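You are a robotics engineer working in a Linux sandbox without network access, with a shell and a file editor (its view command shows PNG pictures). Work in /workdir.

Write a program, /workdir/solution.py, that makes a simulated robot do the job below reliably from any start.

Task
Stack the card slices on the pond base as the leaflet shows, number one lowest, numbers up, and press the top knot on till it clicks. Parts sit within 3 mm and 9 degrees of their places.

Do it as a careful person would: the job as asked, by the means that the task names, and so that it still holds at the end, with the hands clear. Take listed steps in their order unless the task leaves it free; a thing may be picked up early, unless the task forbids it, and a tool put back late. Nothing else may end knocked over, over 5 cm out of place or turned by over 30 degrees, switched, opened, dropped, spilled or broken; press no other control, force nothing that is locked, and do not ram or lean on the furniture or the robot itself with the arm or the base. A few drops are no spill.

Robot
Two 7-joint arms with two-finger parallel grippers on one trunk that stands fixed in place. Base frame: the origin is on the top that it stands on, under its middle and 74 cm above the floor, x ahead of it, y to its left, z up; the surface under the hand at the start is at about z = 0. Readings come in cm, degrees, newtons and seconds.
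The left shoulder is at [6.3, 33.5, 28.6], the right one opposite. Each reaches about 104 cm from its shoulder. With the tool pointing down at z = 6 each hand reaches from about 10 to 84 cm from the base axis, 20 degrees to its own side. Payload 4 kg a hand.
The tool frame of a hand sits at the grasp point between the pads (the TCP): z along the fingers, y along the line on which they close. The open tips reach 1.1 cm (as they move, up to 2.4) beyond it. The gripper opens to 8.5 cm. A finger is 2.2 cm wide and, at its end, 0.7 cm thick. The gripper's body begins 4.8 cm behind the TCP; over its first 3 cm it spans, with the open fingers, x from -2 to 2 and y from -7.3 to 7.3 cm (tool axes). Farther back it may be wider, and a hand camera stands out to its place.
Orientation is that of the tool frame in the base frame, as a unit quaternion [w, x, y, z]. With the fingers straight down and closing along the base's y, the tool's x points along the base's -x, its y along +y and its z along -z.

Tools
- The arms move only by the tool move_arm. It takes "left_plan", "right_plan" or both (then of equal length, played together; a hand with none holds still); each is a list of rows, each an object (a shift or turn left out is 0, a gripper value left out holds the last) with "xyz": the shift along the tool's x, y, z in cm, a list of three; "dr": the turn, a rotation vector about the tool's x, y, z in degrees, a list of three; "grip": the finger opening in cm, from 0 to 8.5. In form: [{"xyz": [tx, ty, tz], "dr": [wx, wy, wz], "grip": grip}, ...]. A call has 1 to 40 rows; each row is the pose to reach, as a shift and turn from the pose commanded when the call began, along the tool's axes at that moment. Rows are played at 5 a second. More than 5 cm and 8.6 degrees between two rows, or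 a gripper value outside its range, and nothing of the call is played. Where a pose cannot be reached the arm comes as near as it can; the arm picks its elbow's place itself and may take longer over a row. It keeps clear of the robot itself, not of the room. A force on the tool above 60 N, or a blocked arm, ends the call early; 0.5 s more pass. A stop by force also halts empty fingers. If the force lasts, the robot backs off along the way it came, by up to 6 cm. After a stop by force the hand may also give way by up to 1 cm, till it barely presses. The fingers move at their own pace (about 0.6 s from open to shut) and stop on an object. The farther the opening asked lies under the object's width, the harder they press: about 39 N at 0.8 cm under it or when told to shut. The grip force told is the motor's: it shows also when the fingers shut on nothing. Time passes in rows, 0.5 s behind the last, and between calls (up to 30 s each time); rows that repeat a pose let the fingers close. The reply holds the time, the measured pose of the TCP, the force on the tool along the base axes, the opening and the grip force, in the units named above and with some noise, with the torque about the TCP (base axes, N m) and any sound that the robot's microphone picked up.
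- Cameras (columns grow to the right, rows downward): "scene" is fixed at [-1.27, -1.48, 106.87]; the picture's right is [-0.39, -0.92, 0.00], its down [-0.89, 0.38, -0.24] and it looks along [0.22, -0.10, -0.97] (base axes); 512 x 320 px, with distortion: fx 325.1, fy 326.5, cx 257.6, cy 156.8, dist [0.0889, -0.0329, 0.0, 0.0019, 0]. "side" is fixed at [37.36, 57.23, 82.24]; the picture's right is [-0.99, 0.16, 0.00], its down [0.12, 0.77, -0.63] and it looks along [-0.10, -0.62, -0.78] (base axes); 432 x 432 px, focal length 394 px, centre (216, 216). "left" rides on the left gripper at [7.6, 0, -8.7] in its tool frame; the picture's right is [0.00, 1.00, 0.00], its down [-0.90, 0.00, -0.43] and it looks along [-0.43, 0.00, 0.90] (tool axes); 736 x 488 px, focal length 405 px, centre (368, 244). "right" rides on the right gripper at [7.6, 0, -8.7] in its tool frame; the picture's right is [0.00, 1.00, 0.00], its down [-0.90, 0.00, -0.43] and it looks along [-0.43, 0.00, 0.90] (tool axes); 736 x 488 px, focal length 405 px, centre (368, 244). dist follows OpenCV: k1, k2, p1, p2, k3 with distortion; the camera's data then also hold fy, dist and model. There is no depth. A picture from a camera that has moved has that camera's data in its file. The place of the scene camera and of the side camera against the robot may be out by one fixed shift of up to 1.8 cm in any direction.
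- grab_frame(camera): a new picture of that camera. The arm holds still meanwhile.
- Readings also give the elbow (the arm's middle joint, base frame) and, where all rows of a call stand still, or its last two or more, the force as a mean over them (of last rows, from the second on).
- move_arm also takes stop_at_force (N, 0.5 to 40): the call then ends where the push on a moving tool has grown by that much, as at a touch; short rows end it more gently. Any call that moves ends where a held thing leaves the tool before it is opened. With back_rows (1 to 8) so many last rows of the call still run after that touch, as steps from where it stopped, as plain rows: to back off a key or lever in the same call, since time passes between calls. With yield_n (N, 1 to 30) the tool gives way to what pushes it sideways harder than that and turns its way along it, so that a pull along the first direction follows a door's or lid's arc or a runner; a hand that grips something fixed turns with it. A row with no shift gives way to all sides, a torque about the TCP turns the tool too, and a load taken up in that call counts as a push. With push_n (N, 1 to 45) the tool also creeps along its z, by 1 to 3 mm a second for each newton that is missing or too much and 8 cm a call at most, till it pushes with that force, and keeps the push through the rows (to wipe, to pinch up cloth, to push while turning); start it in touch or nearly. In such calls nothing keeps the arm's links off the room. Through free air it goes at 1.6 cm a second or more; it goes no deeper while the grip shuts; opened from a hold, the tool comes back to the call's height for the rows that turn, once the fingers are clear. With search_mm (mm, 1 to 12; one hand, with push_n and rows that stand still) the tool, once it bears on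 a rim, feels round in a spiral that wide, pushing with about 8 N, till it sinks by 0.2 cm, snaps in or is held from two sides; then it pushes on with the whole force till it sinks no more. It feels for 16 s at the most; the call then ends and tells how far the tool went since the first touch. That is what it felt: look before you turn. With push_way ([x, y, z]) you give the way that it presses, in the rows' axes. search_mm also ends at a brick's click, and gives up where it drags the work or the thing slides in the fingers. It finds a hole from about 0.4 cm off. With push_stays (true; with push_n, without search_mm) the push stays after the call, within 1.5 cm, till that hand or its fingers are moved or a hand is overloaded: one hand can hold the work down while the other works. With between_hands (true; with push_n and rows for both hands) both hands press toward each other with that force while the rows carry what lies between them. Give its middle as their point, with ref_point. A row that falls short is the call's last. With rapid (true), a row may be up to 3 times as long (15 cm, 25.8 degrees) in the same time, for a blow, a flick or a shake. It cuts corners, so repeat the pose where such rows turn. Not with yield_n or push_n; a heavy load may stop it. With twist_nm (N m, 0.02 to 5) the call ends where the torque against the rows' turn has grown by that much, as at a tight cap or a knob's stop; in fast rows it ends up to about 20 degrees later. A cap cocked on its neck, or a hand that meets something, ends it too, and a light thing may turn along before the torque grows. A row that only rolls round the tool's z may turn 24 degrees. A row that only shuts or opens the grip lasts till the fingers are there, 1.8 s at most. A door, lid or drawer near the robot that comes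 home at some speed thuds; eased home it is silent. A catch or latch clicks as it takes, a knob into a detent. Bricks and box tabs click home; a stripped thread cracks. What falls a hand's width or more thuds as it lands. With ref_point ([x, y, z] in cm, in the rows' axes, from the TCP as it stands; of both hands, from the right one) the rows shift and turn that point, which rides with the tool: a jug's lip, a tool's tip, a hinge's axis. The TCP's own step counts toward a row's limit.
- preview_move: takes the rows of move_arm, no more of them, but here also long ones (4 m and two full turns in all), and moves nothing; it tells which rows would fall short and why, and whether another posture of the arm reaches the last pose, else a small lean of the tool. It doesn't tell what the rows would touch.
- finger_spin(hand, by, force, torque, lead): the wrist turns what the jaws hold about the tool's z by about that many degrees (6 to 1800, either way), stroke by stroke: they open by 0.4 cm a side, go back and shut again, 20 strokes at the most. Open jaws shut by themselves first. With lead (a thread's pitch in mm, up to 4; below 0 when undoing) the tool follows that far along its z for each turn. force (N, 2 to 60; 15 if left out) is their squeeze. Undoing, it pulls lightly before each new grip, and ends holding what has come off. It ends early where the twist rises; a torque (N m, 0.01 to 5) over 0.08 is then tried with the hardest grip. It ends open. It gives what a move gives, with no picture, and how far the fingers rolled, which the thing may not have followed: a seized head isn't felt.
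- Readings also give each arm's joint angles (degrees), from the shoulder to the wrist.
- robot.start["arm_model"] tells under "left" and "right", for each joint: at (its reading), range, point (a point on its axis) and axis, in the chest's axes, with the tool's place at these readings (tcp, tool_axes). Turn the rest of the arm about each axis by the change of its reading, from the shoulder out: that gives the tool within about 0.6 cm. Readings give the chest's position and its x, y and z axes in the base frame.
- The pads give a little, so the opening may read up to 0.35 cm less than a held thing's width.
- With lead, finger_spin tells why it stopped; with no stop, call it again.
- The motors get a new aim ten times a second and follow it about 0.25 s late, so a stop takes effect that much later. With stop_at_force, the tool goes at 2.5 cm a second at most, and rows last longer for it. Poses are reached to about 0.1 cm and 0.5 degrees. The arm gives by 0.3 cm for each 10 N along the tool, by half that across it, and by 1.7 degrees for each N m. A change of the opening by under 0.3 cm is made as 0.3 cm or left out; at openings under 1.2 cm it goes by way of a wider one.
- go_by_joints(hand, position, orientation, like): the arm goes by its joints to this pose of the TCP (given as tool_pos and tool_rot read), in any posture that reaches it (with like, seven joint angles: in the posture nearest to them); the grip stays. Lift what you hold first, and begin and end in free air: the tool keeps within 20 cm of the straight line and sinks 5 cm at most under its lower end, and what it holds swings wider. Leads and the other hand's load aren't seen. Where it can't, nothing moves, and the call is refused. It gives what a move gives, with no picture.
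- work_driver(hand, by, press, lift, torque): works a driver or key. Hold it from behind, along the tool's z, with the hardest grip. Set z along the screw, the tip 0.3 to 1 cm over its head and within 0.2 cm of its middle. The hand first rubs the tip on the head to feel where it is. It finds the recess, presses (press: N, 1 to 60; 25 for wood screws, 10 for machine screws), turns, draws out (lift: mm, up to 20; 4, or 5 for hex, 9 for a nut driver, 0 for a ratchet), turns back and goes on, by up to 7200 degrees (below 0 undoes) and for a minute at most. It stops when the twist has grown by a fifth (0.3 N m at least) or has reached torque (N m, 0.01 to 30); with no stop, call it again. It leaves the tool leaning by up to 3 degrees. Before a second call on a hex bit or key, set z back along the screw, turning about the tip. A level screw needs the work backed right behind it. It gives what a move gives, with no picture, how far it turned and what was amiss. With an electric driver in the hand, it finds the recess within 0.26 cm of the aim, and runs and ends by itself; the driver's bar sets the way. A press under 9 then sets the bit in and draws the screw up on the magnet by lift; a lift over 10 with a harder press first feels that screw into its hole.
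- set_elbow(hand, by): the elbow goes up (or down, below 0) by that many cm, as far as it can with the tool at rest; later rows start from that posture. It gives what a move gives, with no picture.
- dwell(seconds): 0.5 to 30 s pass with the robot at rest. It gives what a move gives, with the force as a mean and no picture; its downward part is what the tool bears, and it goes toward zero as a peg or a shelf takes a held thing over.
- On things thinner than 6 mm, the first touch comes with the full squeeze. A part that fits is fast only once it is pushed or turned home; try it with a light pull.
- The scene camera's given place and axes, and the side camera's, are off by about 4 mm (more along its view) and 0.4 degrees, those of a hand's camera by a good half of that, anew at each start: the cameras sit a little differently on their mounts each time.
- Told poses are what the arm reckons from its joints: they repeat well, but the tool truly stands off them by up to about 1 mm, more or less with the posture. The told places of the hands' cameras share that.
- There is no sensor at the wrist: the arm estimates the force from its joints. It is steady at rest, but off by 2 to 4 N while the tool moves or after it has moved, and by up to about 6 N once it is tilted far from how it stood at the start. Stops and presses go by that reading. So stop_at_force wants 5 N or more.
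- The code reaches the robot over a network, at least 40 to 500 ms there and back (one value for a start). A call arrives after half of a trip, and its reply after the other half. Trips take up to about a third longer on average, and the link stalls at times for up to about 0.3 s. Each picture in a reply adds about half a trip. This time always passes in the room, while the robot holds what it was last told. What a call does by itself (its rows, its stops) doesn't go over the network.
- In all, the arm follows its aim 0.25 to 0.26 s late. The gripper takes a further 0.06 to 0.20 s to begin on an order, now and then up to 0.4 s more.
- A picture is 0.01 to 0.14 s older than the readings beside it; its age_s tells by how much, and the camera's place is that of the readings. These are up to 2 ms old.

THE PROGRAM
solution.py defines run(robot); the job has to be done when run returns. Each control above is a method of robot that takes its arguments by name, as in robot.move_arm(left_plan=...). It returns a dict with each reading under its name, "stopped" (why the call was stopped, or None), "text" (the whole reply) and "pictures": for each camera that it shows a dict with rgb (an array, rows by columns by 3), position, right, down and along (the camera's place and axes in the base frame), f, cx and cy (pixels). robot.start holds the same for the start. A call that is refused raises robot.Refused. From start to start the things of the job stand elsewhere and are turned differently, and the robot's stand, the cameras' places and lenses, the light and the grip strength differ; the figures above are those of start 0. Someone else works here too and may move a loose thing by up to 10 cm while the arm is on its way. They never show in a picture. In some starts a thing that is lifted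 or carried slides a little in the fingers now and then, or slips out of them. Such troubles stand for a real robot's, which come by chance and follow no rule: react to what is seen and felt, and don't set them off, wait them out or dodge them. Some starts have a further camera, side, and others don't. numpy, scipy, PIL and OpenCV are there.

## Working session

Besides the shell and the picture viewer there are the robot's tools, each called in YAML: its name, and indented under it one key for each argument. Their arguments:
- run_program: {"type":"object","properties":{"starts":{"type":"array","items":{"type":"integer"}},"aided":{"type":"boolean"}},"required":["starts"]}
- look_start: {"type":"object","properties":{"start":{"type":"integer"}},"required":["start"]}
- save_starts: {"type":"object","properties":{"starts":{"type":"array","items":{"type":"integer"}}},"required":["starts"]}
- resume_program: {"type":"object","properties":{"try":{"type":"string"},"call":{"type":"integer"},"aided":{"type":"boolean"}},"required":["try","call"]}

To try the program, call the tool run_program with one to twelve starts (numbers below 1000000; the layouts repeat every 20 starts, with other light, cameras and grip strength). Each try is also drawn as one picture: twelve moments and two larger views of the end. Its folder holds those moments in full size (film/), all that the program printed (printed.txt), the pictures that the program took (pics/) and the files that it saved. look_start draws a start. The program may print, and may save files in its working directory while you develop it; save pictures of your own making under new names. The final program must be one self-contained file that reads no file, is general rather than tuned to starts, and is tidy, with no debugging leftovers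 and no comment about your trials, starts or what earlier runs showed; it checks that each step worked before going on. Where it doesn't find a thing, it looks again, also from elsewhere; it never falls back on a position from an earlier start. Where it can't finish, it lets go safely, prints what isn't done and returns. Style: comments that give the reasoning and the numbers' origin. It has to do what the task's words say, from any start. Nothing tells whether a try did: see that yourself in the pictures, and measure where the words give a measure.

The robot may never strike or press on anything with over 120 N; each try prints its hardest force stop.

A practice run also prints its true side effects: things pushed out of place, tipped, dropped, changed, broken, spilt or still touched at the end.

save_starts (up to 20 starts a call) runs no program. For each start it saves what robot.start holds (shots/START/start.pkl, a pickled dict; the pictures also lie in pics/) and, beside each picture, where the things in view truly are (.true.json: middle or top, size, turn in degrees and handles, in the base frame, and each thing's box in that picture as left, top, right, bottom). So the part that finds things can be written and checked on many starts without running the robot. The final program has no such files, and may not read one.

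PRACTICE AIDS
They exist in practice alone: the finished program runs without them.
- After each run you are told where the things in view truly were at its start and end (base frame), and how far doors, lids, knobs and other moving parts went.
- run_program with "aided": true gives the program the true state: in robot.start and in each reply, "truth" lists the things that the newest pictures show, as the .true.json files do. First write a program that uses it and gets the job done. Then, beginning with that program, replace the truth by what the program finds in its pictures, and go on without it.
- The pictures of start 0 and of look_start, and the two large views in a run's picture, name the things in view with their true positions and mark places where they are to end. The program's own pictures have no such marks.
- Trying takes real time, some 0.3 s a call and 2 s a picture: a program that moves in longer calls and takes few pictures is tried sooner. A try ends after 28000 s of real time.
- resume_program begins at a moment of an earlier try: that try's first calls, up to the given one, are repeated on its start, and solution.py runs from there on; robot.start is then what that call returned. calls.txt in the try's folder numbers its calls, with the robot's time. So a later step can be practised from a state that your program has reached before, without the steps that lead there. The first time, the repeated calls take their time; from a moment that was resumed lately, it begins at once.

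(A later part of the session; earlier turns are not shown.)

```bash
cd /workdir; cat parts/10_geom.py parts/20_kit.py parts/30_view.py
```

```text
import contextlib
import copy
import heapq
import itertools

import cv2
import numpy as np
from scipy.spatial import cKDTree
from scipy.spatial.transform import Rotation

# --------------------------------------------------------------------------
# Geometry. Lengths are in cm, angles in degrees, poses are 4 x 4 matrices.
# --------------------------------------------------------------------------

UP = np.array([0.0, 0.0, 1.0])


def pose(p=(0, 0, 0), rot=np.eye(3)):
    T = np.eye(4)
    T[:3, :3], T[:3, 3] = rot, p
    return T


def shift(x=0.0, y=0.0, z=0.0):
    return pose((x, y, z))


def turn(axis, degrees):
    """A turn about the x, y or z axis."""
    i, j = {"x": (1, 2), "y": (2, 0), "z": (0, 1)}[axis]
    c, s = np.cos(np.radians(degrees)), np.sin(np.radians(degrees))
    T = np.eye(4)
    T[i, i], T[i, j], T[j, i], T[j, j] = c, -s, s, c
    return T


def rotation(vector):
    """The matrix of a rotation vector in radians."""
    return cv2.Rodrigues(np.asarray(vector, float))[0]


def rotvec(rot):
    return Rotation.from_matrix(rot).as_rotvec()


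def inv(T):
    return pose(-T[:3, :3].T @ T[:3, 3], T[:3, :3].T)


def apply(T, points):
    return np.asarray(points) @ T[:3, :3].T + T[:3, 3]


def unit(v):
    return v / np.maximum(np.linalg.norm(v, axis=-1, keepdims=True), 1e-9)


def gap(A, B):
    """Distance and angle between two poses."""
    cos = (np.trace(A[:3, :3].T @ B[:3, :3]) - 1) / 2
    return np.linalg.norm(A[:3, 3] - B[:3, 3]), np.degrees(np.arccos(np.clip(cos, -1, 1)))


def tilt_of(T):
    return np.degrees(np.arccos(np.clip(T[2, 2], -1, 1)))


def yaw_of(T):
    return np.degrees(np.arctan2(T[1, 0], T[0, 0]))


def wrap(degrees):
    return (degrees + 180) % 360 - 180


def between(A, B, share):
    """The pose that far along the straight way from A to B."""
    rot = A[:3, :3] @ rotation(share * rotvec(A[:3, :3].T @ B[:3, :3]))
    return pose(A[:3, 3] + share * (B[:3, 3] - A[:3, 3]), rot)


def ring(a, b, z=0.0, x=0.0, n=48):
    """Points on a level ellipse with half axes a and b, anticlockwise."""
    t = np.arange(n) * 2 * np.pi / n
    return np.c_[x + a * np.cos(t), b * np.sin(t), np.full(n, z)]


def rectangle(a, b, z=0.0):
    return np.array([[a, -b, z], [a, b, z], [-a, b, z], [-a, -b, z]], float)


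DOWN = np.diag([-1.0, 1.0, -1.0, 1.0])  # fingers down, camera on the robot's side


def hand_pose(p, yaw, pitch=0.0):
    return pose(p) @ turn("z", yaw) @ turn("y", pitch) @ DOWN

# --------------------------------------------------------------------------
# The kit, measured in close pictures. A part's frame has its origin on the
# post's axis in the part's underside, z up and x towards the duck's tail.
# --------------------------------------------------------------------------

THICK = 1.0                          # of every slice
SQUARE, ROUND, HOLE_GAP = 0.54, 0.445, 3.6  # half side, radius, distance of the holes
# Body slices: the oval's middle and half axes, and the tail's tip (0: no tail).
BODY = {1: (2.3, 3.7, 2.0, 0), 2: (2.4, 4.7, 2.6, 0), 3: (2.6, 5.4, 2.9, 0),
        4: (2.7, 5.5, 2.8, 9.0), 5: (2.7, 5.1, 2.4, 9.6), 6: (2.5, 4.4, 1.8, 10.0)}
DISC = {7: 1.5, 8: 1.9, 9: 2.3, 10: 2.4, 11: 2.2, 12: 1.65}  # radii
TAIL_RADIUS = 0.3
NECK, BEAK, EYES, KNOT = 7, 9, 10, 13  # the neck is red, the other slices are yellow
SLICES, PARTS = range(1, KNOT), range(1, KNOT + 1)
TURN_OVER = shift(z=THICK) @ turn("x", 180)
BEAK_SHAPE = (1.4, 1.1, 0.85, -2.55)   # half axes, height and middle of the beak's oval
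KNOT_RADIUS, KNOT_SHOULDER, KNOT_TIP, KNOT_HEIGHT = 0.88, 1.42, 0.32, 2.2
# The base's frame lies in the pond's top, at the foot of the square post.
POND = (8.8, 6.4, 2.2, 2.8)          # half axes, thickness and middle
POST, POST_HEIGHT, CHAMFER = 0.5, 12.1, 0.38
PEG, PEG_TOP = 0.34, 13.1
DOWEL, DOWEL_TOP = 0.39, 6.0
BOARD = (15.5, 33.0, 0.9)            # half sides and thickness
# The leaflet's frame lies in the middle of its front foot, with x away from the reader.
LEAFLET_HALF, LEAFLET_FOOT, LEAFLET_HEIGHT, LEAFLET_LEAN, LEAFLET_DEPTH = 21.0, 0.5, 26.5, 30.0, 19.3


def slice_rim(number):
    """The outline of a slice's underside."""
    if number in DISC:
        return ring(DISC[number], DISC[number])
    middle, a, b, tip = BODY[number]
    points = ring(a, b, x=middle, n=96)
    if tip:
        points = np.r_[points, ring(TAIL_RADIUS, TAIL_RADIUS, x=tip - TAIL_RADIUS, n=16)]
    return points[cv2.convexHull(points[:, :2].astype(np.float32), returnPoints=False)[:, 0]]


def spaced(loop, step):
    """Points at even steps round a closed loop."""
    loop = np.r_[loop, loop[:1]]
    way = np.r_[0, np.cumsum(np.linalg.norm(np.diff(loop, axis=0), axis=1))]
    at = np.linspace(0, way[-1], int(np.ceil(way[-1] / step)), endpoint=False)
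    return np.stack([np.interp(at, way, column) for column in loop.T], 1)


def outwards(loop):
    """The normals of a level loop that runs anticlockwise."""
    return unit(np.cross(np.roll(loop, -1, 0) - np.roll(loop, 1, 0), UP))


RIM = {number: slice_rim(number) for number in SLICES}
POND_RIM = ring(POND[0], POND[1], 0, POND[3], 96)
ARROW = np.array([[-5.0, 0, 0], [-3.0, 1.0, 0], [-3.0, -1.0, 0]])  # printed on the pond


def knot_solid():
    return np.r_[ring(KNOT_RADIUS, KNOT_RADIUS), ring(KNOT_RADIUS, KNOT_RADIUS, KNOT_SHOULDER),
                 ring(KNOT_TIP, KNOT_TIP, KNOT_HEIGHT)]


def beak_solid():
    a, b, height, middle = BEAK_SHAPE
    return np.r_[ring(a, b, 0, middle, 24), ring(a, b, height, middle, 24)]


def solids_of(number):
    """A part as convex solids, each given by its corners."""
    if number == KNOT:
        return [knot_solid()]
    plate = np.r_[RIM[number], RIM[number] + THICK * UP]
    return [plate, beak_solid()] if number == BEAK else [plate]


def post_solids():
    """The square post, the peg on it and the dowel; their ends are chamfered."""
    post = np.r_[rectangle(POST, POST), rectangle(POST, POST, POST_HEIGHT - CHAMFER),
                 rectangle(POST - 0.11, POST - 0.11, POST_HEIGHT)]
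    peg = np.r_[ring(PEG, PEG, POST_HEIGHT, n=24), ring(PEG, PEG, PEG_TOP - 0.13, n=24),
                ring(PEG - 0.13, PEG - 0.13, PEG_TOP, n=24)]
    dowel = np.r_[ring(DOWEL, DOWEL, 0, HOLE_GAP, 24), ring(DOWEL, DOWEL, DOWEL_TOP - CHAMFER, HOLE_GAP, 24),
                  ring(DOWEL - 0.14, DOWEL - 0.14, DOWEL_TOP, HOLE_GAP, 24)]
    return [post, peg, dowel]


def pond_solid():
    return np.r_[POND_RIM, POND_RIM - POND[2] * UP]


def leaflet_face(height=LEAFLET_HEIGHT):
    """The corners of the printed sheet, up to that height."""
    back = (height - LEAFLET_FOOT) * np.tan(np.radians(LEAFLET_LEAN))
    return np.array([[0, LEAFLET_HALF, LEAFLET_FOOT], [0, -LEAFLET_HALF, LEAFLET_FOOT],
                     [back, -LEAFLET_HALF, height], [back, LEAFLET_HALF, height]])


def leaflet_solid():
    return np.r_[leaflet_face(), rectangle(LEAFLET_DEPTH / 2, LEAFLET_HALF) + [LEAFLET_DEPTH / 2, 0, 0]]


def middle_of(number):
    return np.array([BODY[number][0] if number in BODY else 0.0, 0.0,
                     KNOT_HEIGHT / 2 if number == KNOT else THICK / 2])


def centre_of(number, T):
    return apply(T, middle_of(number))


def face_up(T):
    return T if T[2, 2] > 0 else T @ TURN_OVER


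# --------------------------------------------------------------------------
# The hand, in the tool frame: from the robot's description and from pictures
# of one hand taken by the other.
# --------------------------------------------------------------------------

PAD_HALF, PAD_LENGTH, PAD_THICK, PAD_RUBBER = 1.1, 3.75, 0.65, 0.145
FULL_OPEN = 8.5
UPPER_ARM, FOREARM, WRIST = 42.08, 31.43, 30.95  # from the arm model's joint axes
MOUNT = pose((7.6, 0, -8.7), np.array([[0, 1, 0], [-0.9028, 0, -0.4301], [-0.4301, 0, 0.9028]]).T)


def tip_reach(opening):
    """How far the finger tips stand beyond the TCP: each finger swings on a 5.7 cm link."""
    return np.sqrt(5.7**2 - (opening / 2 - 0.57)**2) - 3.27


def block(low, high):
    """The 8 corners of a solid between two rectangles, each (x0, x1, y0, y1, z)."""
    return np.array([[r[i], r[2 + j], r[4]] for r in (low, high) for i in (0, 1) for j in (0, 1)], float)


def finger_blocks(opening):
    h, t, w = opening / 2, tip_reach(opening), PAD_HALF
    one = [block((-w, w, h, h + PAD_THICK, t), (-w, w, h, h + PAD_THICK, t - 0.6)),
           block((-w, w, h, h + 1.35, t - 0.6), (-w, w, h, h + 1.45, t - 3.6)),
           block((-1.4, 1.4, h, h + 1.6, t - 3.6), (-1.5, 1.5, h, h + 3.3, t - 4.4)),
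           block((-1.5, 1.5, h, h + 3.3, t - 4.4), (-1.9, 1.9, 0.3 + 0.12 * h, 6.8 + 0.12 * h, -7.2))]
    return one + [b * [1, -1, 1] for b in one]


HAND_BODY = [block((-1.8, 1.8, -2.4, 2.4, -4.9), (-2.0, 2.0, -4.4, 4.4, -7.2)),      # palm
             block((-2.0, 2.0, -7.2, 7.2, -7.2), (-2.0, 2.0, -7.2, 7.2, -8.8)),      # knuckles
             block((-2.0, 2.0, -4.4, 4.4, -8.8), (-3.8, 3.8, -3.8, 3.8, -10.1)),
             block((-3.8, 3.8, -3.8, 3.8, -10.1), (-4.8, 4.8, -4.8, 4.8, -35.0)),    # wrist
             block((-5.5, -3.0, -1.8, 1.8, -8.4), (-5.5, -3.0, -1.8, 1.8, -12.4)),   # plug
             block((6.6, 9.9, -1.5, 1.5, -8.2), (3.8, 9.9, -1.5, 1.5, -13.0)),       # camera
             block((0.0, 7.4, -4.7, 4.7, -13.7), (0.0, 7.4, -4.7, 4.7, -17.3))]      # the arm's own sensor head

# --------------------------------------------------------------------------
# Seeing: known shapes are fitted to the edges in the hand cameras' pictures.
# Colours wash out under the lamps, but edges stay where they are.
# --------------------------------------------------------------------------

class View:
    """A hand camera's picture, with the camera's place corrected by the arm's calibration."""

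    def __init__(self, picture, mount, opening):
        self.mount = mount
        self.image = picture["rgb"].astype(np.float32)
        self.size = np.array(self.image.shape[1::-1])
        self.f = picture["f"]
        self.centre = np.array([picture["cx"], picture["cy"]]) - 0.5  # pixel 0 spans 0 to 1
        told = pose(picture["position"], np.c_[picture["right"], picture["down"], picture["along"]])
        self.tool = told @ inv(MOUNT)
        self.camera = self.tool @ mount
        self.eye = self.camera[:3, 3]
        self.opening = opening
        self.hidden = self.cover([apply(self.tool, b) for b in finger_blocks(opening)])

    def from_tool(self):
        """The same picture with the tool frame for its world: a held part stands still in it."""
        view = copy.copy(self)
        view.tool, view.camera, view.eye = np.eye(4), self.mount, self.mount[:3, 3]
        view.hidden = view.cover(finger_blocks(self.opening))
        return view

    def project(self, points):
        local = (points - self.eye) @ self.camera[:3, :3]
        return self.f * local[..., :2] / np.maximum(local[..., 2:], 0.3) + self.centre

    def ray(self, pixel):
        return unit(self.camera[:3, :3] @ np.r_[(pixel - self.centre) / self.f, 1])

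    def cast(self, pixels, height):
        """Where the pixels' rays meet a level plane."""
        pixels = np.asarray(pixels, float)
        rays = np.concatenate([(pixels - self.centre) / self.f, np.ones_like(pixels[..., :1])], -1)
        rays = rays @ self.camera[:3, :3].T
        return self.eye + rays * (height - self.eye[2]) / np.minimum(rays[..., 2:], -1e-3)

    def scale(self, point):
        """Pixels per cm at a point."""
        return self.f / max((point - self.eye) @ self.camera[:3, 2], 1.0)

    def cover(self, solids, margin=2):
        """The pixels that convex solids cover."""
        mask = np.zeros(self.image.shape[:2], np.uint8)
        for solid in solids:
            depth = (solid - self.eye) @ self.camera[:3, 2] - 1.0  # what is nearer than 1 cm is cut off
            ahead, behind = solid[depth > 0], solid[depth <= 0]
            if len(ahead):
                share = depth[depth > 0, None] / (depth[depth > 0, None] - depth[depth <= 0])
                cuts = ahead[:, None] + share[..., None] * (behind - ahead[:, None])
                hull = cv2.convexHull(np.round(self.project(np.r_[ahead, cuts.reshape(-1, 3)])).astype(np.int32))
                cv2.fillConvexPoly(mask, hull, 1)
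                cv2.polylines(mask, [hull], True, 1, 2 * margin)
        return mask

    def without(self, solids):
        view = copy.copy(self)
        view.hidden = self.hidden | self.cover(solids)
        return view

    def shows(self, pixels, mask=None):
        """Which pixels lie in the picture and outside a mask (by default: the hidden ones)."""
        index = np.round(pixels).astype(int)
        inner = np.clip(index, 3, self.size - 4)
        mask = self.hidden if mask is None else mask
        return (index == inner).all(-1) & (mask[inner[..., 1], inner[..., 0]] == 0)

    def sample(self, pixels, image=None):
        image = self.image if image is None else image
        flat = pixels.reshape(-1, pixels.shape[-2], 2).astype(np.float32)
        values = cv2.remap(image, flat, None, cv2.INTER_LINEAR, borderMode=cv2.BORDER_REPLICATE)
        return values.reshape(pixels.shape[:-1] + image.shape[2:])


class Edge:
    """Points along an edge, with its normals in the picture, from the thing outwards."""

    def __init__(self, points, normals, kind, weight=1.0):
        self.points, self.normals, self.kind, self.weight = points, normals, kind, weight

    def where(self, keep):
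        return Edge(self.points[keep], self.normals[keep], self.kind, self.weight)


def along_loop(view, loop, kind, hole=False, weight=1.0, most=110):
    """Points some 3 pixels apart round a closed loop, sparing its sharp corners."""
    pixels = view.project(loop)
    steps = np.roll(pixels, -1, 0) - pixels
    lengths = np.linalg.norm(steps, axis=1) + 1e-9
    ends = np.cumsum(lengths)
    count = int(np.clip(ends[-1] / 3, 12, most))
    at = (np.arange(count) + 0.5) * ends[-1] / count
    i = np.searchsorted(ends, at)
    rest = ends[i] - at
    points = np.roll(loop, -1, 0)[i] + (rest / lengths[i])[:, None] * (loop - np.roll(loop, -1, 0))[i]
    area = np.sum(pixels[:, 0] * steps[:, 1] - pixels[:, 1] * steps[:, 0])
    normals = (steps / lengths[:, None])[:, ::-1] * [1, -1] * np.sign(area) * (-1 if hole else 1)
    sharp = np.sum(normals * np.roll(normals, -1, 0), 1) < 0.6
    clear = ~(sharp[i] & (rest < 1.5)) & ~(sharp[i - 1] & (lengths[i] - rest < 1.5))
    return Edge(points, normals[i], kind, weight).where(clear)


def silhouette(view, solid, kind, **options):
    corners = cv2.convexHull(view.project(solid).astype(np.float32), returnPoints=False)[:, 0]
    return along_loop(view, solid[corners], kind, **options)


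def outside(view, edge, solids):
    """The part of an edge that other solids don't cover."""
    keep = np.ones(len(edge.points), bool)
    pixels = view.project(edge.points)
    for solid in solids:
        hull = cv2.convexHull(view.project(solid).astype(np.float32))[:, 0]
        normals = unit((np.roll(hull, -1, 0) - hull)[:, ::-1] * [1, -1])
        keep &= (pixels @ normals.T - np.sum(hull * normals, 1)).max(1) > 2
    return edge.where(keep)


FACE_COLOURS = {"yellow face": np.float32([1, 0, 0]), "red face": np.float32([1, -1, 0])}


def edge_strength(profiles, kind):
    """How much each place on the colour profiles across an edge looks like that kind of edge."""
    smooth = (profiles[:, :-2] + profiles[:, 1:-1] + profiles[:, 2:]) / 3
    inner, outer = smooth[:, :-4], smooth[:, 4:]
    step = outer - inner
    red, green, blue = step[..., 0], step[..., 1], step[..., 2]
    size = np.linalg.norm(step, axis=-1)
    if kind in FACE_COLOURS:   # out of a slice's lit face: nothing near has much more of its colour
        lit = np.maximum(inner @ FACE_COLOURS[kind], 0)
        lit = lit / (lit.max(1, keepdims=True) + 1)
        return size * lit**2 * np.clip(1 - 2.5 * (step @ FACE_COLOURS[kind]) / (size + 1), 0, 1)
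    if kind == "warm":   # out of yellow card or bare wood
        return np.maximum(blue - red, 0)
    if kind == "orange":
        return np.maximum(green + 0.3 * blue - red, 0) * 1.5
    if kind == "cool":   # out of the blue pond, the green board or the white leaflet
        return np.maximum(red - blue, 0)
    if kind == "pond":   # out of the pond's lit top, the bluest thing there is
        return np.maximum(-blue, 0)
    if kind == "dark":
        return np.maximum(red + green + blue, 0) / 2
    if kind == "light":
        return np.maximum(-red - green - blue, 0) / 2
    return size


def find_edge(view, edge, reach):
    """Look along the normals, up to reach pixels. Gives the offsets and how clear each is."""
    half = int(np.ceil(2 * reach)) + 4
    offsets = np.arange(-half, half + 1) / 2
    pixels = view.project(edge.points)[:, None] + edge.normals[:, None] * offsets[:, None]
    side = edge.normals[:, None, ::-1] * [0.7, -0.7]
    strength = edge_strength((view.sample(pixels + side) + view.sample(pixels - side)) / 2, edge.kind)
    offsets = offsets[3:-3]
    before, middle, after = strength[:, :-2], strength[:, 1:-1], strength[:, 2:]
    peaks = np.where((middle >= before) & (middle > after), middle, 0)
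    best = np.argmax(np.sqrt(peaks) * np.exp(-0.5 * (offsets[1:-1] / reach)**2), 1)
    before, peak, after = (a[np.arange(len(best)), best] for a in (before, peaks, after))
    fine = (before - after) / np.minimum(2 * (before + after - 2 * peak), -1e-6)
    # Grain alone makes steps of up to 6 grey levels; from 25 on an edge is beyond doubt.
    return offsets[1:-1][best] + np.clip(fine, -0.5, 0.5) / 2, np.clip((peak - 6) / 19, 0, 1)


class Fit:
    """A fitted pose. Score: the share of the edges in view that were found in their place."""

    def __init__(self, T, score, seen):
        self.pose, self.score, self.seen = T, score, seen


def fit(edges_of, T, views, spread, reach=0.4, rounds=6, expected=None, pivot=(0, 0, 0)):
    """Move the pose T until the edges that edges_of(view, T) gives lie on those in the views.

    spread: how far the pose may be from the expected one, as three shifts (cm) and three
    turns (degrees) along and about the base axes, or those of a matrix given with them.
    reach: how far (cm) the first round looks. The last ones look 2 pixels far.
    """
    expected = T if expected is None else expected
    spread, axes = spread if len(spread) == 2 else (spread, np.eye(3))
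    prior = np.kron(np.eye(2), axes.T) / np.r_[spread[:3], np.radians(spread[3:])][:, None]
    for stage in range(rounds + 1):
        centre = apply(T, pivot)
        off = np.r_[apply(expected, pivot) - centre, rotvec(expected[:3, :3] @ T[:3, :3].T)]
        normal, right = prior.T @ prior, prior.T @ prior @ off
        scores, seen = [], []
        for view in views:
            first = max(reach * view.scale(centre), 2.0)
            pixels = first * (2 / first)**min(1, stage / max(rounds - 1, 1))
            found = shown = total = 1e-6
            for edge in edges_of(view, T):
                total += edge.weight * len(edge.points)
                edge = edge.where(view.shows(view.project(edge.points)))
                if not len(edge.points):
                    continue
                offset, clear = find_edge(view, edge, pixels)
                shown += edge.weight * len(offset)
                found += edge.weight * np.sum(clear / (1 + (offset / 0.9)**4))
                local = (edge.points - view.eye) @ view.camera[:3, :3]
                slope = np.c_[edge.normals, -np.sum(edge.normals * local[:, :2], 1) / local[:, 2]]
                slope = (slope * view.f / local[:, 2:]) @ view.camera[:3, :3].T
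                rows = np.c_[slope, np.cross(edge.points - centre, slope)]
                # Far offsets count less (Cauchy). Neighbours share their errors, hence the 1 / 4.
                weight = edge.weight * clear / (1 + (offset / (0.35 * pixels))**2) / (0.35 * pixels)**2 / 4
                normal = normal + rows.T @ (rows * weight[:, None])
                right = right + rows.T @ (weight * offset)
            scores.append(found / shown)
            seen.append(shown / total)
        if stage < rounds:
            step = np.linalg.solve(normal, right)
            T = pose(centre + step[:3], rotation(step[3:])) @ pose(-centre) @ T
    return Fit(T, np.array(scores), np.array(seen))


def facing(T, eye):
    """A slice's pose, turned over if the eye sees its underside. But for the number, both sides look alike."""
    return T if apply(inv(T), eye)[2] > THICK / 2 else T @ TURN_OVER


def slice_edges(number, plain=False, shaded=False):
    """A slice's rim, its wall's foot where that shows and, unless plain, its holes and beak.

    Shaded by the hand or standing steeply, the face may be darker than the wall, so any edge will do there.
    """
    rim = RIM[number]
    holes = [rectangle(SQUARE, SQUARE, THICK)]
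    if number in BODY:
        holes.append(ring(ROUND, ROUND, THICK, HOLE_GAP, 24))
    top, wall = ("any", "any") if shaded else ("red face", "orange") if number == NECK else ("yellow face", "warm")

    def edges_of(view, T):
        seen = facing(T, view.eye)
        face, under = apply(seen, rim + THICK * UP), apply(seen, rim)
        foot = outside(view, along_loop(view, under, wall, weight=0.3), [face])
        edges = [along_loop(view, face, top)]
        if not plain:
            edges += [along_loop(view, apply(seen, hole), top, hole=True, weight=1.5) for hole in holes]
        if number == BEAK and not plain:
            beak = apply(T, beak_solid())
            foot = outside(view, foot, [beak])
            edges.append(outside(view, silhouette(view, beak, "orange", weight=0.5), [face, under]))
        return edges + [foot]
    return edges_of


def knot_edges(view, T):
    return [silhouette(view, apply(T, knot_solid()), "orange")]


def edges_in_hand(number):
    return knot_edges if number == KNOT else slice_edges(number, shaded=True)


def base_edges(stack):
    """The edges of the base that show, with the first so many slices on it."""
    def edges_of(view, T):
        post, peg, dowel = (apply(T, s) for s in post_solids())
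        pile = [apply(T @ shift(z=(n - 1) * THICK), s) for n in SLICES[:stack] for s in solids_of(n)]
        level = apply(T, UP * stack * THICK)[2]
        from_above = view.eye[2] > level + 3
        pond = along_loop(view, apply(T, POND_RIM), "pond", most=160)
        edges = [outside(view, pond, [post, peg, dowel] + pile)]
        tip = silhouette(view, peg, "any", weight=1.5)
        edges.append(outside(view, tip, [post] if from_above else [post] + pile))
        for solid, others in ((post, [peg]), (dowel, [post, peg])):
            edge = outside(view, silhouette(view, solid, "any", most=160), others)
            edges.append(edge.where(edge.points[:, 2] > level + 0.5))
        if not from_above:
            for solid in pile[-3:]:
                edges.append(outside(view, silhouette(view, solid, "any"), [s for s in pile if s is not solid] + [peg]))
        elif stack:
            top = T @ shift(z=(stack - 1) * THICK)
            edges.append(outside(view, slice_edges(stack, shaded=True)(view, top)[0], [post, peg]))
        return edges
    return edges_of


def board_edges(view, T):
    return [along_loop(view, apply(T, spaced(rectangle(*BOARD), 2.0)), "cool", most=300)]


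def leaflet_edges(view, T):
    """The sheet's lower edge and the lower halves of its sides."""
    edge = along_loop(view, apply(T, spaced(leaflet_face(13.0), 2.0)), "cool", most=300)
    return [edge.where(edge.points[:, 2] < 12.0)]


def finger_edges(view, T):
    """The edges of both pads that the hand's own camera sees."""
    h, t, w = view.opening / 2, tip_reach(view.opening), PAD_HALF
    root, metal, back = t - PAD_LENGTH, h + PAD_RUBBER, h + PAD_THICK
    # From, to, a direction out of the first-named side, and what that side is.
    lines = [((-w, h, root + 0.2), (-w, h, t - 0.5), (-1, 0, 0), "dark", 20),
             ((0.6, h, t), (-0.6, h, t), (0, 0, 1), "dark", 10),
             ((w - 0.25, h, t), (w - 0.25, back - 0.15, t), (0, 0, 1), "dark", 6),
             ((w, metal, root + 0.2), (w, metal, t - 0.5), (0, -1, 0), "light", 20),
             ((w, back, root + 0.2), (w, back, t - 1.2), (0, 1, 0), "light", 16),
             ((w, metal + 0.1, root), (w, back - 0.1, root), (0, 0, -1), "light", 6)]
    edges = []
    for mirror in ([1, 1, 1], [1, -1, 1]):
        for start, end, out, kind, count in lines:
            points = np.linspace(start, end, count)
            pixels, beyond = (view.project(apply(T, p * mirror)) for p in (points, points + 0.01 * np.array(out)))
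            normal = unit((pixels[-1] - pixels[0])[::-1] * [1, -1])
            normal = normal * np.sign(normal @ (beyond[0] - pixels[0]))
            edges.append(Edge(apply(T, points * mirror), np.tile(normal, (count, 1)), kind))
    return edges


def camera_mount(picture, opening):
    """Where a hand's camera really sits, from where it sees the fingers. It is told to about 2 mm and 0.25 degrees."""
    view = View(picture, MOUNT, opening).from_tool()
    view.hidden[:] = 0
    found = fit(finger_edges, np.eye(4), [view], (0.2, 0.2, 0.2, 0.25, 0.25, 0.25), 0.45, 10, pivot=MOUNT[:3, 3])
    return inv(found.pose) @ MOUNT, found.score[0]
```

```bash
cd /workdir; cat parts/40_find.py parts/50_world.py
```

```text
# --------------------------------------------------------------------------
# Finding things that may lie anywhere on the table.
# --------------------------------------------------------------------------

TABLE = (0.0, 78.0, -66.0, 66.0)   # the x and y range that is searched
# Spreads for fits: a thing that stands on the table, one that stands level, one that may lean.
UPRIGHT = (2.0, 2.0, 0.01, 0.05, 0.05, 3.0)
LEVEL = (1.0, 1.0, 0.3, 0.05, 0.05, 5.0)
LOOSE = (0.6, 0.6, 0.8, 10.0, 10.0, 10.0)


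def table_grid(height, per_cm, area=TABLE):
    x, y = np.arange(area[0], area[1], 1 / per_cm), np.arange(area[2], area[3], 1 / per_cm)
    return np.stack(np.broadcast_arrays(x[None], y[:, None], height), -1)


def colour_slopes(views, grid, colour):
    """How a mix of colours rises along x and y of a level grid. All strong edges count alike."""
    slopes = looks = 0
    for view in views:
        pixels = view.project(grid)
        shown = cv2.erode(view.shows(pixels).astype(np.uint8), np.ones((3, 3), np.uint8))
        slope = np.stack(np.gradient(cv2.GaussianBlur(view.sample(pixels) @ np.float32(colour), (0, 0), 0.8))[::-1])
        slopes = slopes + shown * slope / np.maximum(np.hypot(*slope), 8)
        looks = looks + shown
    return (slopes / np.maximum(looks, 1)).astype(np.float32)


def likely_places(views, points, normals, colour, yaws, count):
    """Slide an outline over the table to where that mix of colours falls most along its normals."""
    per_cm = 1.5
    half = int(per_cm * np.linalg.norm(points[:, :2], axis=1).max()) + 2
    slopes = {z: np.pad(colour_slopes(views, table_grid(z, per_cm), colour), ((0, 0), (half, half), (half, half)))
              for z in np.unique(points[:, 2])}
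    grid = table_grid(0, per_cm)
    rows, columns = grid.shape[:2]
    scores = np.zeros((len(yaws), rows, columns), np.float32)
    for score, yaw in zip(scores, yaws):
        cells = np.round(apply(turn("z", yaw), points) * per_cm).astype(int) + half
        for (column, row, _), z, normal in zip(cells, points[:, 2], apply(turn("z", yaw), normals).tolist()):
            window = slopes[z][:, row:row + rows, column:column + columns]
            score -= normal[0] * window[0] + normal[1] * window[1]
    places = []
    for _ in range(count):
        i, row, column = np.unravel_index(np.argmax(scores), scores.shape)
        places.append(shift(*grid[row, column, :2]) @ turn("z", yaws[i]))
        scores[:, np.linalg.norm(grid - grid[row, column], axis=-1) < 8] = -np.inf
    return places


def quality(found):
    """The share of a fit's edges in view that lie in place, over all views."""
    return np.sum(found.score * found.seen) / max(np.sum(found.seen), 0.3)


def best_fit(fits, bar):
    """Of the fits that are good enough, the pose with the most edges found; else None."""
    fits = [found for found in fits if quality(found) > bar]
    return max(fits, key=lambda found: np.sum(found.score * found.seen)).pose if fits else None


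def find_board(views):
    rim = spaced(rectangle(*BOARD), 1.5)
    places = likely_places(views, rim, outwards(rim), (-1, 0, 1), range(-90, 90, 3), 1)
    return best_fit([fit(board_edges, T, views, UPRIGHT, reach=1.2) for T in places], 0.4)


def find_leaflet(views, board):
    # Any long edge looks like the sheet's lower one, so its short sides count as much.
    y = np.arange(-LEAFLET_HALF, LEAFLET_HALF + 0.1, 2)
    points = np.concatenate([np.c_[0 * y, y, 0 * y + LEAFLET_FOOT]] + [leaflet_face(z)[2:] for z in (2, 4, 6, 8)])
    normals = np.array([[-1, 0, 0]] * len(y) + [[0, -2.5, 0], [0, 2.5, 0]] * 4)
    places = likely_places(views, points, normals, (-1, 0, 1), range(-60, 61, 3), 12)
    places = [T for T in places if (abs((inv(board) @ T)[:2, 3]) - BOARD[:2]).max() > 1.5][:3]  # not the board's edge
    return best_fit([fit(leaflet_edges, T, views, UPRIGHT, reach=1.5, rounds=8) for T in places], 0.4)


def find_base(views, stack):
    """The pond's oval fits either way round; the posts tell which is right."""
    level = BOARD[2] + POND[2]
    rim = spaced(ring(POND[0], POND[1], level), 1.0)
    places = likely_places(views, rim, outwards(rim), (0, 0, 1), range(0, 180, 10), 1)
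    starts = [T @ turn("z", way) @ shift(-POND[3], 0, level) for T in places for way in (0, 180)]
    return best_fit([fit(base_edges(stack), T, views, LEVEL, reach=0.8, rounds=8) for T in starts], 0.5)


def dark_spots(view):
    """The pixels of spots as large as a slice's hole that are dark among something bright and warm."""
    per_cm, (x, y) = 8, view.eye[:2]
    reach = 1.5 * view.eye[2]  # farther off, the view is too flat to show holes
    area = (max(x - reach, TABLE[0]), min(x + reach, TABLE[1]), max(y - reach, TABLE[2]), min(y + reach, TABLE[3]))
    pixels = view.project(table_grid(1.5, per_cm, area))
    image = cv2.GaussianBlur(view.sample(pixels), (0, 0), 0.8)
    filled = cv2.morphologyEx(image, cv2.MORPH_CLOSE, cv2.getStructuringElement(cv2.MORPH_ELLIPSE, (15, 15)))
    dark = cv2.GaussianBlur(1 - image[..., 0] / (filled[..., 0] + 1), (0, 0), 2.0)
    peak = (dark == cv2.dilate(dark, np.ones((9, 9), np.uint8))) & (dark > 0.15) & view.shows(pixels)
    spots = []
    for row, column in np.argwhere(peak & (filled[..., 0] > np.maximum(filled[..., 2] - 5, 90))):
        around = np.round(ring(0.95, 0.95, n=12)[:, :2] * per_cm).astype(int) + [row, column]
        around = np.clip(around, 0, np.array(dark.shape) - 1)
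        reds = np.sort(image[around[:, 0], around[:, 1], 0])
        if reds[3] > 1.2 * image[row, column, 0]:  # the number may darken a quarter of the ring
            spots.append(pixels[row, column])
    return spots


def leaning(tilts):
    """Normals some 20 degrees apart round each of these tilts."""
    return np.array([(turn("z", way + 1) @ turn("y", tilt))[:3, 2] for tilt in tilts
                     for way in np.linspace(0, 360, int(1 + 22 * np.sin(np.radians(tilt))), endpoint=False)])


# Slices lie flat or on the board's edge. One that was dropped may also lean against the pond or stand on edge.
LYING, STANDING = leaning((0, 13, 26, 39)), leaning((50, 63, 76, 89))
RIM_STEPS = {number: spaced(RIM[number], 0.7 if number in BODY else 0.5) for number in SLICES}
RIM_BANDS = {number: np.array([rim + THICK * UP + side * outwards(rim) for side in (-0.22, 0.22)])
             for number, rim in RIM_STEPS.items()}


def slice_guesses(view, spot, others, number, grounds, leans):
    """Poses of a slice that rests on the ground with its square hole at that spot.

    A body slice has its round hole at one of the other spots.
    """
    ray, rays = view.ray(spot), np.array([view.ray(other) for other in (others if number in BODY else [spot])])
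    leans = leans[leans @ ray < -0.15]  # the face must show
    cases = np.indices((len(leans), len(rays), len(grounds))).reshape(3, -1)
    normals, second, ground = leans[cases[0]], rays[cases[1]], grounds[cases[2]]
    height = ground + THICK
    for _ in range(2):  # the hole's height and the slice's heading depend on each other
        hole = view.eye + np.outer((height - view.eye[2]) / ray[2], ray)
        depth = np.sum((hole - view.eye) * normals, 1) / np.minimum(np.sum(normals * second, 1), -0.05)
        heading = view.eye + depth[:, None] * second - hole if number in BODY else np.cross([0, HOLE_GAP, 0], normals)
        rots = np.stack([unit(heading), np.cross(normals, unit(heading)), normals], 2)
        height = ground + THICK * normals[:, 2] - (rots[:, 2] @ RIM_STEPS[number].T).min(1)
    poses = np.tile(np.eye(4), (len(rots), 1, 1))
    poses[:, :3, :3], poses[:, :3, 3] = rots, hole - THICK * normals
    return poses[abs(np.linalg.norm(heading, axis=1) - HOLE_GAP) < 0.4] if number in BODY else poses


def best_guess(view, number, poses):
    """The pose with the most of its rim between the face's colour and another, and that share."""
    pixels = view.project(RIM_BANDS[number][:, None] @ poses[:, :3, :3].transpose(0, 2, 1) + poses[:, None, :3, 3])
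    inner, outer = view.sample(pixels)
    face = np.median(inner, 1, keepdims=True)
    alike = np.clip(1.5 - np.linalg.norm(inner - face, axis=-1) / 50, 0, 1) * (inner[..., 0] > inner[..., 2] - 5)
    shown = view.shows(pixels[1])
    score = np.sum(shown * alike * np.clip(np.linalg.norm(outer - inner, axis=-1) / 30, 0, 1), 1)
    score = score / np.maximum(shown.sum(1), 0.7 * shown.shape[1]) - 0.3 * (poses[:, 2, 2].max() - poses[:, 2, 2])
    return poses[np.argmax(score)], score.max()


def number_box(number):
    """Points all over the printed number: between the holes, or beside a disc's hole."""
    if number in BODY:
        return table_grid(THICK, 8, (1.2, 2.6, -0.9, 0.9)).reshape(-1, 3)
    width = (0.2 if number < EYES else 0.33) * DISC[number]
    return table_grid(THICK, 12, (-width, width, -0.88 * DISC[number], -0.72)).reshape(-1, 3)


def darkness(views, T, points):
    """How much darker than the slice's face these points of it are, as a mean over the last axis."""
    total = weights = 0
    for view in views:
        pixels = view.project(apply(T, points))
        face = np.percentile(view.sample(view.project(apply(T, ring(1.1, 1.1, THICK))))[:, 0], 80)
        weight = view.shows(pixels) * view.scale(T[:3, 3])**2
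        total = total + np.sum(weight * (1 - view.sample(pixels)[..., 0] / (face + 1)), -1)
        weights = weights + np.sum(weight, -1)
    return total / np.maximum(weights, 1e-6)


def number_shows(view, T, number):
    """Whether the number is printed on this side of a slice; None if its place is hidden."""
    pixels = view.project(apply(T, number_box(number)))
    shown = view.shows(pixels)
    if shown.mean() < 0.7:
        return None
    dark, light = np.percentile(view.sample(pixels)[shown, 0], (8, 90))
    # Far print blurs: its contrast is over 0.012 for each pixel per cm, that of a shadow under 0.007.
    return 1 - dark / (light + 1) > min(0.01 * view.scale(T[:3, 3]), 0.33)


def hue_of(colours):
    """0 for red, 1 for yellow."""
    red, green, blue = np.moveaxis(colours, -1, 0)
    return (green - blue) / np.maximum(red - blue, 1)


def has_colour_of(colours, number):
    """Whether these are a part's colours. The wood has a hue like the yellow card's, but is far less saturated."""
    red, blue, hue = colours[..., 0], colours[..., 2], hue_of(colours)
    low, high, saturation = {NECK: (-0.3, 0.3, 0.45), KNOT: (0.15, 0.58, 0.45)}.get(number, (0.5, 1.2, 0.62))
    return (red > 80) & (red - blue > saturation * red) & (hue > low) & (hue < high)


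def beak_shows(views, T):
    """The share of the beak's top that is as orange as the knot, if the slice lies like this."""
    top = apply(T, ring(0.4, 0.4, BEAK_SHAPE[2], -3.1, 8))
    return max(has_colour_of(view.sample(view.project(top)), KNOT).mean() for view in views)


def turned_to_number(views, T, number):
    """Turn a disc about its axis till the square hole's corners, the number and a beak lie as they should."""
    turns = [turn("z", yaw) for yaw in range(0, 360, 5)]
    compass = ring(0.63, 0.63, THICK, n=8)  # in the hole towards its corners, on the face between them
    corners, sides, printed = (darkness(views, T, np.array([apply(t, p) for t in turns]))
                               for p in (compass[1::2], compass[::2], number_box(number)))
    beak = [0.2 * beak_shows(views, T @ t) for t in turns] if number == BEAK else 0
    return T @ turns[np.argmax(corners - sides + printed + beak)]


def fit_slice(views, T, number, spread=LOOSE, reach=0.4):
    """Fit a slice of which the place is roughly known, but not which side is up, nor a disc's heading."""
    T, pivot, shaded = facing(T, views[-1].eye), middle_of(number), abs(T[2, 2]) < 0.75
    if number in DISC:
        plain = fit(slice_edges(number, plain=True, shaded=shaded), T, views, spread, reach, 4, pivot=pivot).pose
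        T, reach = turned_to_number(views, plain, number), 0.15
    found = fit(slice_edges(number, shaded=shaded), T, views, spread, reach, pivot=pivot)
    shows = [number_shows(view, found.pose, number) for view in views]
    if not any(shows) and any(answer is not None for answer in shows):
        found.pose = found.pose @ TURN_OVER
    return found


def merit_of(found, number, views, world):
    """How sure it is that a fit shows this part: about 1 for the right one, under 0.6 for none."""
    # A slice of nearly the same size fits too, but then it floats or is sunk in.
    merit = quality(found) - 0.2 * max(abs(world.air_under(number, found.pose)) - 0.3, 0)
    if number in DISC:
        face = views[-1].project(apply(facing(found.pose, views[-1].eye), ring(1.1, 1.1, THICK)))
        merit -= 0.4 * ((np.median(hue_of(views[-1].sample(face))) < 0.3) != (number == NECK))
    if number == BEAK:
        merit += 0.4 * beak_shows(views, found.pose) - 0.2
    return merit - 0.4 * (1 - found.seen.max())


def grounds_at(view, spot, world):
    """The heights of the surfaces on which a slice with its hole at that spot may rest."""
    near = np.concatenate([view.cast(spot, z) + ring(2.5, 2.5, n=8) for z in (1.5, 4.0, 6.5, 9.5)])
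    heights = world.support(near)
    heights = heights[near[:, 2] - heights < 2.6]
    # What lies on the pond or the stack may as well lean against it from the board.
    return np.unique(np.r_[heights, min(heights.min(), BOARD[2])].round(1))


def find_slices(view, numbers, world, leans=LYING):
    """The slices with these numbers that a view shows, as {number: (merit, pose)}."""
    spots = dark_spots(view)
    places = [view.cast(spot, 1.5) for spot in spots]
    options = []
    for spot, place in zip(spots, places):
        others = [s for s, p in zip(spots, places) if 0.5 < np.linalg.norm(p - place) / HOLE_GAP < 1.6]
        grounds = grounds_at(view, spot, world)
        guesses = {n: slice_guesses(view, spot, others, n, grounds, leans) for n in numbers if others or n in DISC}
        guesses = {n: best_guess(view, n, poses) for n, poses in guesses.items() if len(poses)}
        bar = max([0.4] + [0.8 * score for _, score in guesses.values()])
        options += [(score, n, spot, T) for n, (T, score) in guesses.items() if score >= bar]
    fits, taken = [], np.zeros_like(view.hidden)
    for _, number, spot, T in sorted(options, key=lambda option: -option[0]):
        if view.shows(spot, taken):
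            found = fit_slice([view], T, number)
            fits.append((merit_of(found, number, [view], world), number, spot, found.pose))
            if number in BODY and fits[-1][0] > 0.93:  # no need to try its number and round hole too
                taken |= view.cover([apply(found.pose, solids_of(number)[0])])
    chosen, taken = {}, np.zeros_like(view.hidden)
    for merit, number, spot, T in sorted(fits, key=lambda entry: -entry[0]):
        if merit > 0.55 and number not in chosen and view.shows(spot, taken):
            chosen[number] = (merit, T)
            taken |= view.cover([apply(T, solids_of(number)[0])])
    return chosen


def find_standing(views, number, world):
    """The rough pose of a slice that stands on its edge, where its holes hardly show; or None.

    It is where all views have its colour at one height, though nothing known is there.
    """
    per_cm, known = 3, world.loose_solids(but=number) + world.stacked_solids()
    grid = table_grid(0, per_cm)
    grid[..., 2] = world.ground(grid) + DISC[NECK]  # the middle of the smallest one
    votes = looks = 0
    for view in views:
        pixels = view.project(grid)
        colours, shown = view.sample(pixels), view.without(known).shows(pixels)
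        votes, looks = votes + shown * has_colour_of(colours, number), looks + shown
    count, labels = cv2.connectedComponents(((votes > 2) & (votes > 0.7 * looks)).astype(np.uint8))
    points = max((grid[labels == label] for label in range(1, count)), key=len, default=[])
    if len(points) < per_cm**2 * THICK * DISC[NECK]:
        return None
    x, y = np.linalg.eigh(np.cov(points[:, :2].T))[1][:, 1]
    middle = points.mean(0) + (RIM[number][:, 1].max() - DISC[NECK]) * UP
    return pose(middle) @ turn("z", np.degrees(np.arctan2(y, x))) @ turn("x", 90) @ pose(-middle_of(number))


def find_knot(view, world):
    """The knot as (merit, pose), or None. The beak, the pond's arrow and the leaflet are orange too."""
    known = world.loose_solids(but=KNOT) + [apply(world.base, ARROW), apply(world.seat(KNOT), knot_solid())]
    known += [apply(world.seat(BEAK), beak_solid())] if world.stack >= BEAK else []
    orange = has_colour_of(cv2.GaussianBlur(view.image, (0, 0), 0.8), KNOT) & ((view.cover(known, 3) | view.hidden) == 0)
    blobs = cv2.morphologyEx(orange.astype(np.uint8), cv2.MORPH_OPEN, np.ones((3, 3), np.uint8))
    _, _, stats, centres = cv2.connectedComponentsWithStats(blobs)
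    options = []
    for area, pixel in zip(stats[1:, cv2.CC_STAT_AREA], centres[1:]):
        middle = view.cast(pixel, world.ground(view.cast(pixel, KNOT_RADIUS)) + KNOT_RADIUS)
        # Its outline covers 2.4 to 3.8 square cm.
        if 1.0 < area / view.scale(middle)**2 < 7.0 and TABLE[0] < middle[0] < TABLE[1]:
            found = fit_knot([view], middle)
            options.append((merit_of(found, KNOT, [view], world), found.pose))
    return max((option for option in options if option[0] > 0.6), key=lambda option: option[0], default=None)


def fit_knot(views, middle):
    """The knot rests on its side, on its cone or on its foot, with any heading."""
    rests = [(0, 0)] + [(yaw, tilt) for yaw in range(0, 360, 45) for tilt in (90, 125)]
    spread, pivot = (0.5, 0.5, 0.4, 12.0, 12.0, 25.0), middle_of(KNOT)
    starts = [pose(middle) @ turn("z", yaw) @ turn("y", tilt) @ pose(-pivot) for yaw, tilt in rests]
    return max((fit(knot_edges, T, views, spread, 0.4, 5, pivot=pivot) for T in starts), key=quality)


def find_on_post(views, number, world):
    """The pose of a part that has the post through its hole, whether down on its seat or stuck on the way; or None."""
    # One view alone can't tell a slice from a larger one that is lower down, unless it is kept to the post's axis.
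    seat, aside = world.seat(number), 0.08 if len(views) == 1 else DOUBT
    edges_of = knot_edges if number == KNOT else slice_edges(number, shaded=True)
    fits = []
    for height in np.arange(0, world.post_top()[2] - seat[2, 3], 0.4):
        found = fit(edges_of, shift(z=height) @ seat, views, (aside, aside, 0.5, 3.0, 3.0, 3.0), max(aside, 0.25))
        if world.on_post(found.pose) and found.pose[2, 3] > seat[2, 3] - 0.4:  # lower, it is the slice before
            fits.append(found)
            if quality(found) > 0.8:
                break
    return best_fit(fits, 0.6)


def find_in_hand(view, number, held):
    """Fit a part between the fingers. It may have slid along the pads, by up to about 1 cm."""
    spread, pivot, fits = (0.3, 0.1, 0.3, 3.0, 6.0, 6.0), middle_of(number), []
    for along, out in ((0, 0), (0.5, 0), (-0.5, 0), (0, 0.5), (0.6, 0.5), (-0.6, 0.5), (1.1, 0.3), (-1.1, 0.3)):
        T = shift(along, 0, out) @ held
        # The lit face's edges lead the fit home from farther off than edges of any kind.
        starts = [T] if number == KNOT else [T, fit(slice_edges(number), T, [view], spread, 0.4, pivot=pivot).pose]
        fits += [fit(edges_in_hand(number), start, [view], spread, 0.25, 8, pivot=pivot) for start in starts]
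        if max(map(quality, fits)) > 0.85:
            break
    return max(fits, key=quality)

# --------------------------------------------------------------------------
# What stands where, and how near a hand comes to it.
# --------------------------------------------------------------------------

def sheet(corners, step):
    """Points all over a flat four-sided face."""
    a, b, _, d = corners
    u, v = (np.linspace(0, 1, int(np.linalg.norm(side) / step) + 2) for side in (b - a, d - a))
    return (a + u[:, None, None] * (b - a) + v[None, :, None] * (d - a)).reshape(-1, 3)


def skin_of(number):
    """Points about 4 mm apart on a part's surface."""
    if number == KNOT:
        return np.r_[knot_solid()[::4], ring(KNOT_RADIUS, KNOT_RADIUS, KNOT_SHOULDER / 2, n=12)]
    rim, middle = RIM[number], middle_of(number) * [1, 1, 0]
    face = [spaced(middle + share * (rim - middle), 0.8) + THICK * UP for share in (0.25, 0.5, 0.75)]
    wall = [spaced(rim, 0.4) + z * UP for z in (0, THICK / 2, THICK)]
    return np.concatenate(face + wall + solids_of(number)[1:])


def balls(points, radius=0.0):
    return np.c_[points, np.full(len(points), radius)]


SKIN = {number: skin_of(number) for number in PARTS}
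POSTS_SKIN = np.concatenate([rectangle(POST, POST, z) for z in np.arange(0, POST_HEIGHT + 0.1, 0.55)]
                            + [ring(PEG, PEG, z, n=8) for z in (PEG_TOP - 0.5, PEG_TOP)]
                            + [ring(DOWEL, DOWEL, z, HOLE_GAP, 6) for z in np.linspace(0, DOWEL_TOP, 12)])
# The leaflet is light card and gives way, so where there is no other way a finger may brush it by 3 mm.
LEAFLET_SKIN = np.concatenate([sheet(leaflet_face(4.0), 0.5), sheet(leaflet_face(), 1.0)]
                              + [spaced(leaflet_solid()[corners], 1.0) for corners in ([0, 3, 5], [1, 2, 4])]) + [0.4, 0, 0]
WRIST_RADIUS = 7.5   # round the wrist's middle joint, with the end of the forearm
DOUBT = 0.5   # the two arms' cameras disagree by up to this much about a place
WALL_BEHIND, WALL_BESIDE = 40.0, 69.0  # from the board's middle to the walls and the shelf round the table
# The mast between the arms, as a row of balls, and the surfaces of the two columns that the arms stand on.
TRUNK = np.concatenate([balls(np.linspace((0, 0, 0), (0, 0, 70), 30), 7.0)]
                       + [balls(ring(4.9, 4.9, z, 6.3, 24) + [0, y, 0]) for y in (-33.5, 33.5) for z in range(0, 30, 2)])


class Hand:
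    """A hand, with what it holds, as blocks in the tool frame."""

    def __init__(self, opening, load=None, held=None):
        blocks = finger_blocks(opening) + HAND_BODY
        if load:
            (x0, y0, z0), (x1, y1, z1) = SKIN[load].min(0), SKIN[load].max(0)
            blocks = blocks + [apply(held, block((x0, x1, y0, y1, z0), (x0, x1, y0, y1, z1)))]
        blocks = np.array(blocks)
        a, b, c = (blocks[:, corners] for corners in ([0, 4, 0, 2, 0, 1], [1, 5, 1, 3, 2, 3], [2, 6, 4, 6, 4, 5]))
        normals = unit(np.cross(b - a, c - a))
        normals *= np.sign(np.sum(normals * (a - blocks.mean(1, keepdims=True)), -1, keepdims=True))
        self.normals, self.offsets = normals.reshape(-1, 3), np.sum(normals * a, -1).ravel()
        self.corners = blocks.reshape(-1, 3)
        self.low, self.high = self.corners.min(0), self.corners.max(0)

    def room(self, T, obstacles):
        """The distance to the nearest of these balls, if that is under 2 cm."""
        local, margin = apply(inv(T), obstacles[:, :3]), obstacles[:, 3:] + 2
        near = ((local > self.low - margin) & (local < self.high + margin)).all(1)
        if not near.any():
            return 2.0
        sides = (local[near] @ self.normals.T - self.offsets).reshape(near.sum(), -1, 6)
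        beyond = np.maximum(np.maximum(sides[..., ::2], sides[..., 1::2]), 0)  # each pair of opposite faces
        return min(2.0, np.min(np.linalg.norm(beyond, axis=2).min(1) - obstacles[near, 3]))

    def lowest(self, T):
        return apply(T, self.corners)[:, 2].min()


EMPTY_HANDS = [Hand(opening) for opening in np.arange(0, FULL_OPEN + 0.05, 0.1)]


def hand_of(opening):
    return EMPTY_HANDS[int(round(10 * np.clip(opening, 0, FULL_OPEN)))]


class World:
    def __init__(self):
        self.board = self.leaflet = self.base = None
        self.parts = {}   # the poses of the loose parts, by number
        self.stack = 0    # how many parts are on the post

    def seat(self, number):
        return self.base @ shift(z=POST_HEIGHT if number == KNOT else (number - 1) * THICK)

    def stacked(self):
        return [(number, self.seat(number)) for number in PARTS[:self.stack]]

    def loose_solids(self, but=None):
        return [apply(T, solid) for number, T in self.parts.items() if number != but for solid in solids_of(number)]

    def stacked_solids(self):
        return [apply(T, solid) for number, T in self.stacked() for solid in solids_of(number)]

    def post_top(self):
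        return apply(self.base, PEG_TOP * UP)

    def on_post(self, T):
        x, y, z = (inv(self.base) @ T)[:3, 3]
        return np.hypot(x, y) < 0.3 + DOUBT and z < PEG_TOP and abs(T[2, 2]) > 0.7

    def ground(self, points, margin=0.0):
        """The height of the table, the board or the pond under these points, with the last two wider by a margin."""
        on_board = (abs(apply(inv(self.board), points)[..., :2]) < np.add(BOARD[:2], margin)).all(-1)
        oval = (apply(inv(self.base), points)[..., :2] - [POND[3], 0]) / np.add(POND[:2], margin)
        return np.where(np.sum(oval**2, -1) < 1, BOARD[2] + POND[2], on_board * BOARD[2])

    def support(self, points, loose=(), margin=0.0):
        """The same, but counting the stack and these loose slices, each (number, pose)."""
        height = self.ground(points, margin)
        for number, T in [*self.stacked(), *loose]:
            if number != KNOT:
                local, normals = apply(inv(face_up(T)), points), outwards(RIM[number])
                within = (local @ normals.T - np.sum(RIM[number] * normals, 1)).max(1) < margin
                top = points[:, 2] - local[:, 2] + THICK
                height = np.where(within & (local[:, 2] > 0.1), np.maximum(height, top), height)
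        return height

    def air_under(self, number, T):
        """The gap between a part and what it should rest on; below 0 it would be sunk in."""
        if self.on_post(T) and T[2, 3] > self.seat(number)[2, 3] - 0.4:
            return 0.0
        # A part that is noted at the very same place is this one under another number, not one beneath it.
        beneath = [(n, P) for n, P in self.parts.items()
                   if n != number and 1.5 < np.linalg.norm(centre_of(n, P) - centre_of(number, T)) < 12]
        points = apply(T, SKIN[number])
        least, most = (np.min(points[:, 2] - self.support(points, beneath, margin)) for margin in (DOUBT, -DOUBT))
        return np.clip(0, least, most)

    def note(self, number, T):
        """Enter a loose part. Its height is seen only to some millimetres, so it is set on what bears it."""
        self.parts[number] = shift(z=-np.clip(self.air_under(number, T), -0.6, 0.6)) @ T


class Obstacles:
    """All that a hand must keep off just now, but for the part that it is after."""

    def __init__(self, world, other_arm, but=None):
        self.world = world
        self.things, self.steps = np.r_[TRUNK, other_arm], np.zeros((0, 4))
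        if world.base is not None:
            loose = [apply(T, SKIN[n]) for n, T in world.parts.items() if n != but]
            fixed = [apply(world.base, POSTS_SKIN), apply(world.leaflet, LEAFLET_SKIN)]
            self.things = np.r_[self.things, balls(np.concatenate(loose + fixed))]
            stacked = [apply(T, SKIN[n]) for n, T in world.stacked()]
            edges = [apply(world.board, spaced(rectangle(*BOARD), 0.5)), apply(world.base, spaced(POND_RIM, 0.5))]
            self.steps = balls(np.concatenate(stacked + edges))

    def room(self, hand, T):
        """The distance of the hand and the wrist from the things and from the walls."""
        wrist = apply(T, -WRIST * UP)
        beside = np.min(np.linalg.norm(self.things[:, :3] - wrist, axis=1) - self.things[:, 3]) - WRIST_RADIUS
        room = min(hand.room(T, self.things), beside)
        if self.world.base is None:
            return room
        x, y, _ = apply(inv(self.world.board), np.r_[apply(T, hand.corners), wrist + ring(WRIST_RADIUS, WRIST_RADIUS, n=4)]).T
        return min(room, WALL_BEHIND - x.max(), WALL_BESIDE - abs(y).max())

    def air(self, hand, T):
        """The hand's height over the table, the board, the pond and the stack."""
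        corners = apply(T, hand.corners)
        ground = self.world.ground(corners) if self.world.base is not None else 0
        return min(hand.room(T, self.steps), np.min(corners[:, 2] - ground))
```

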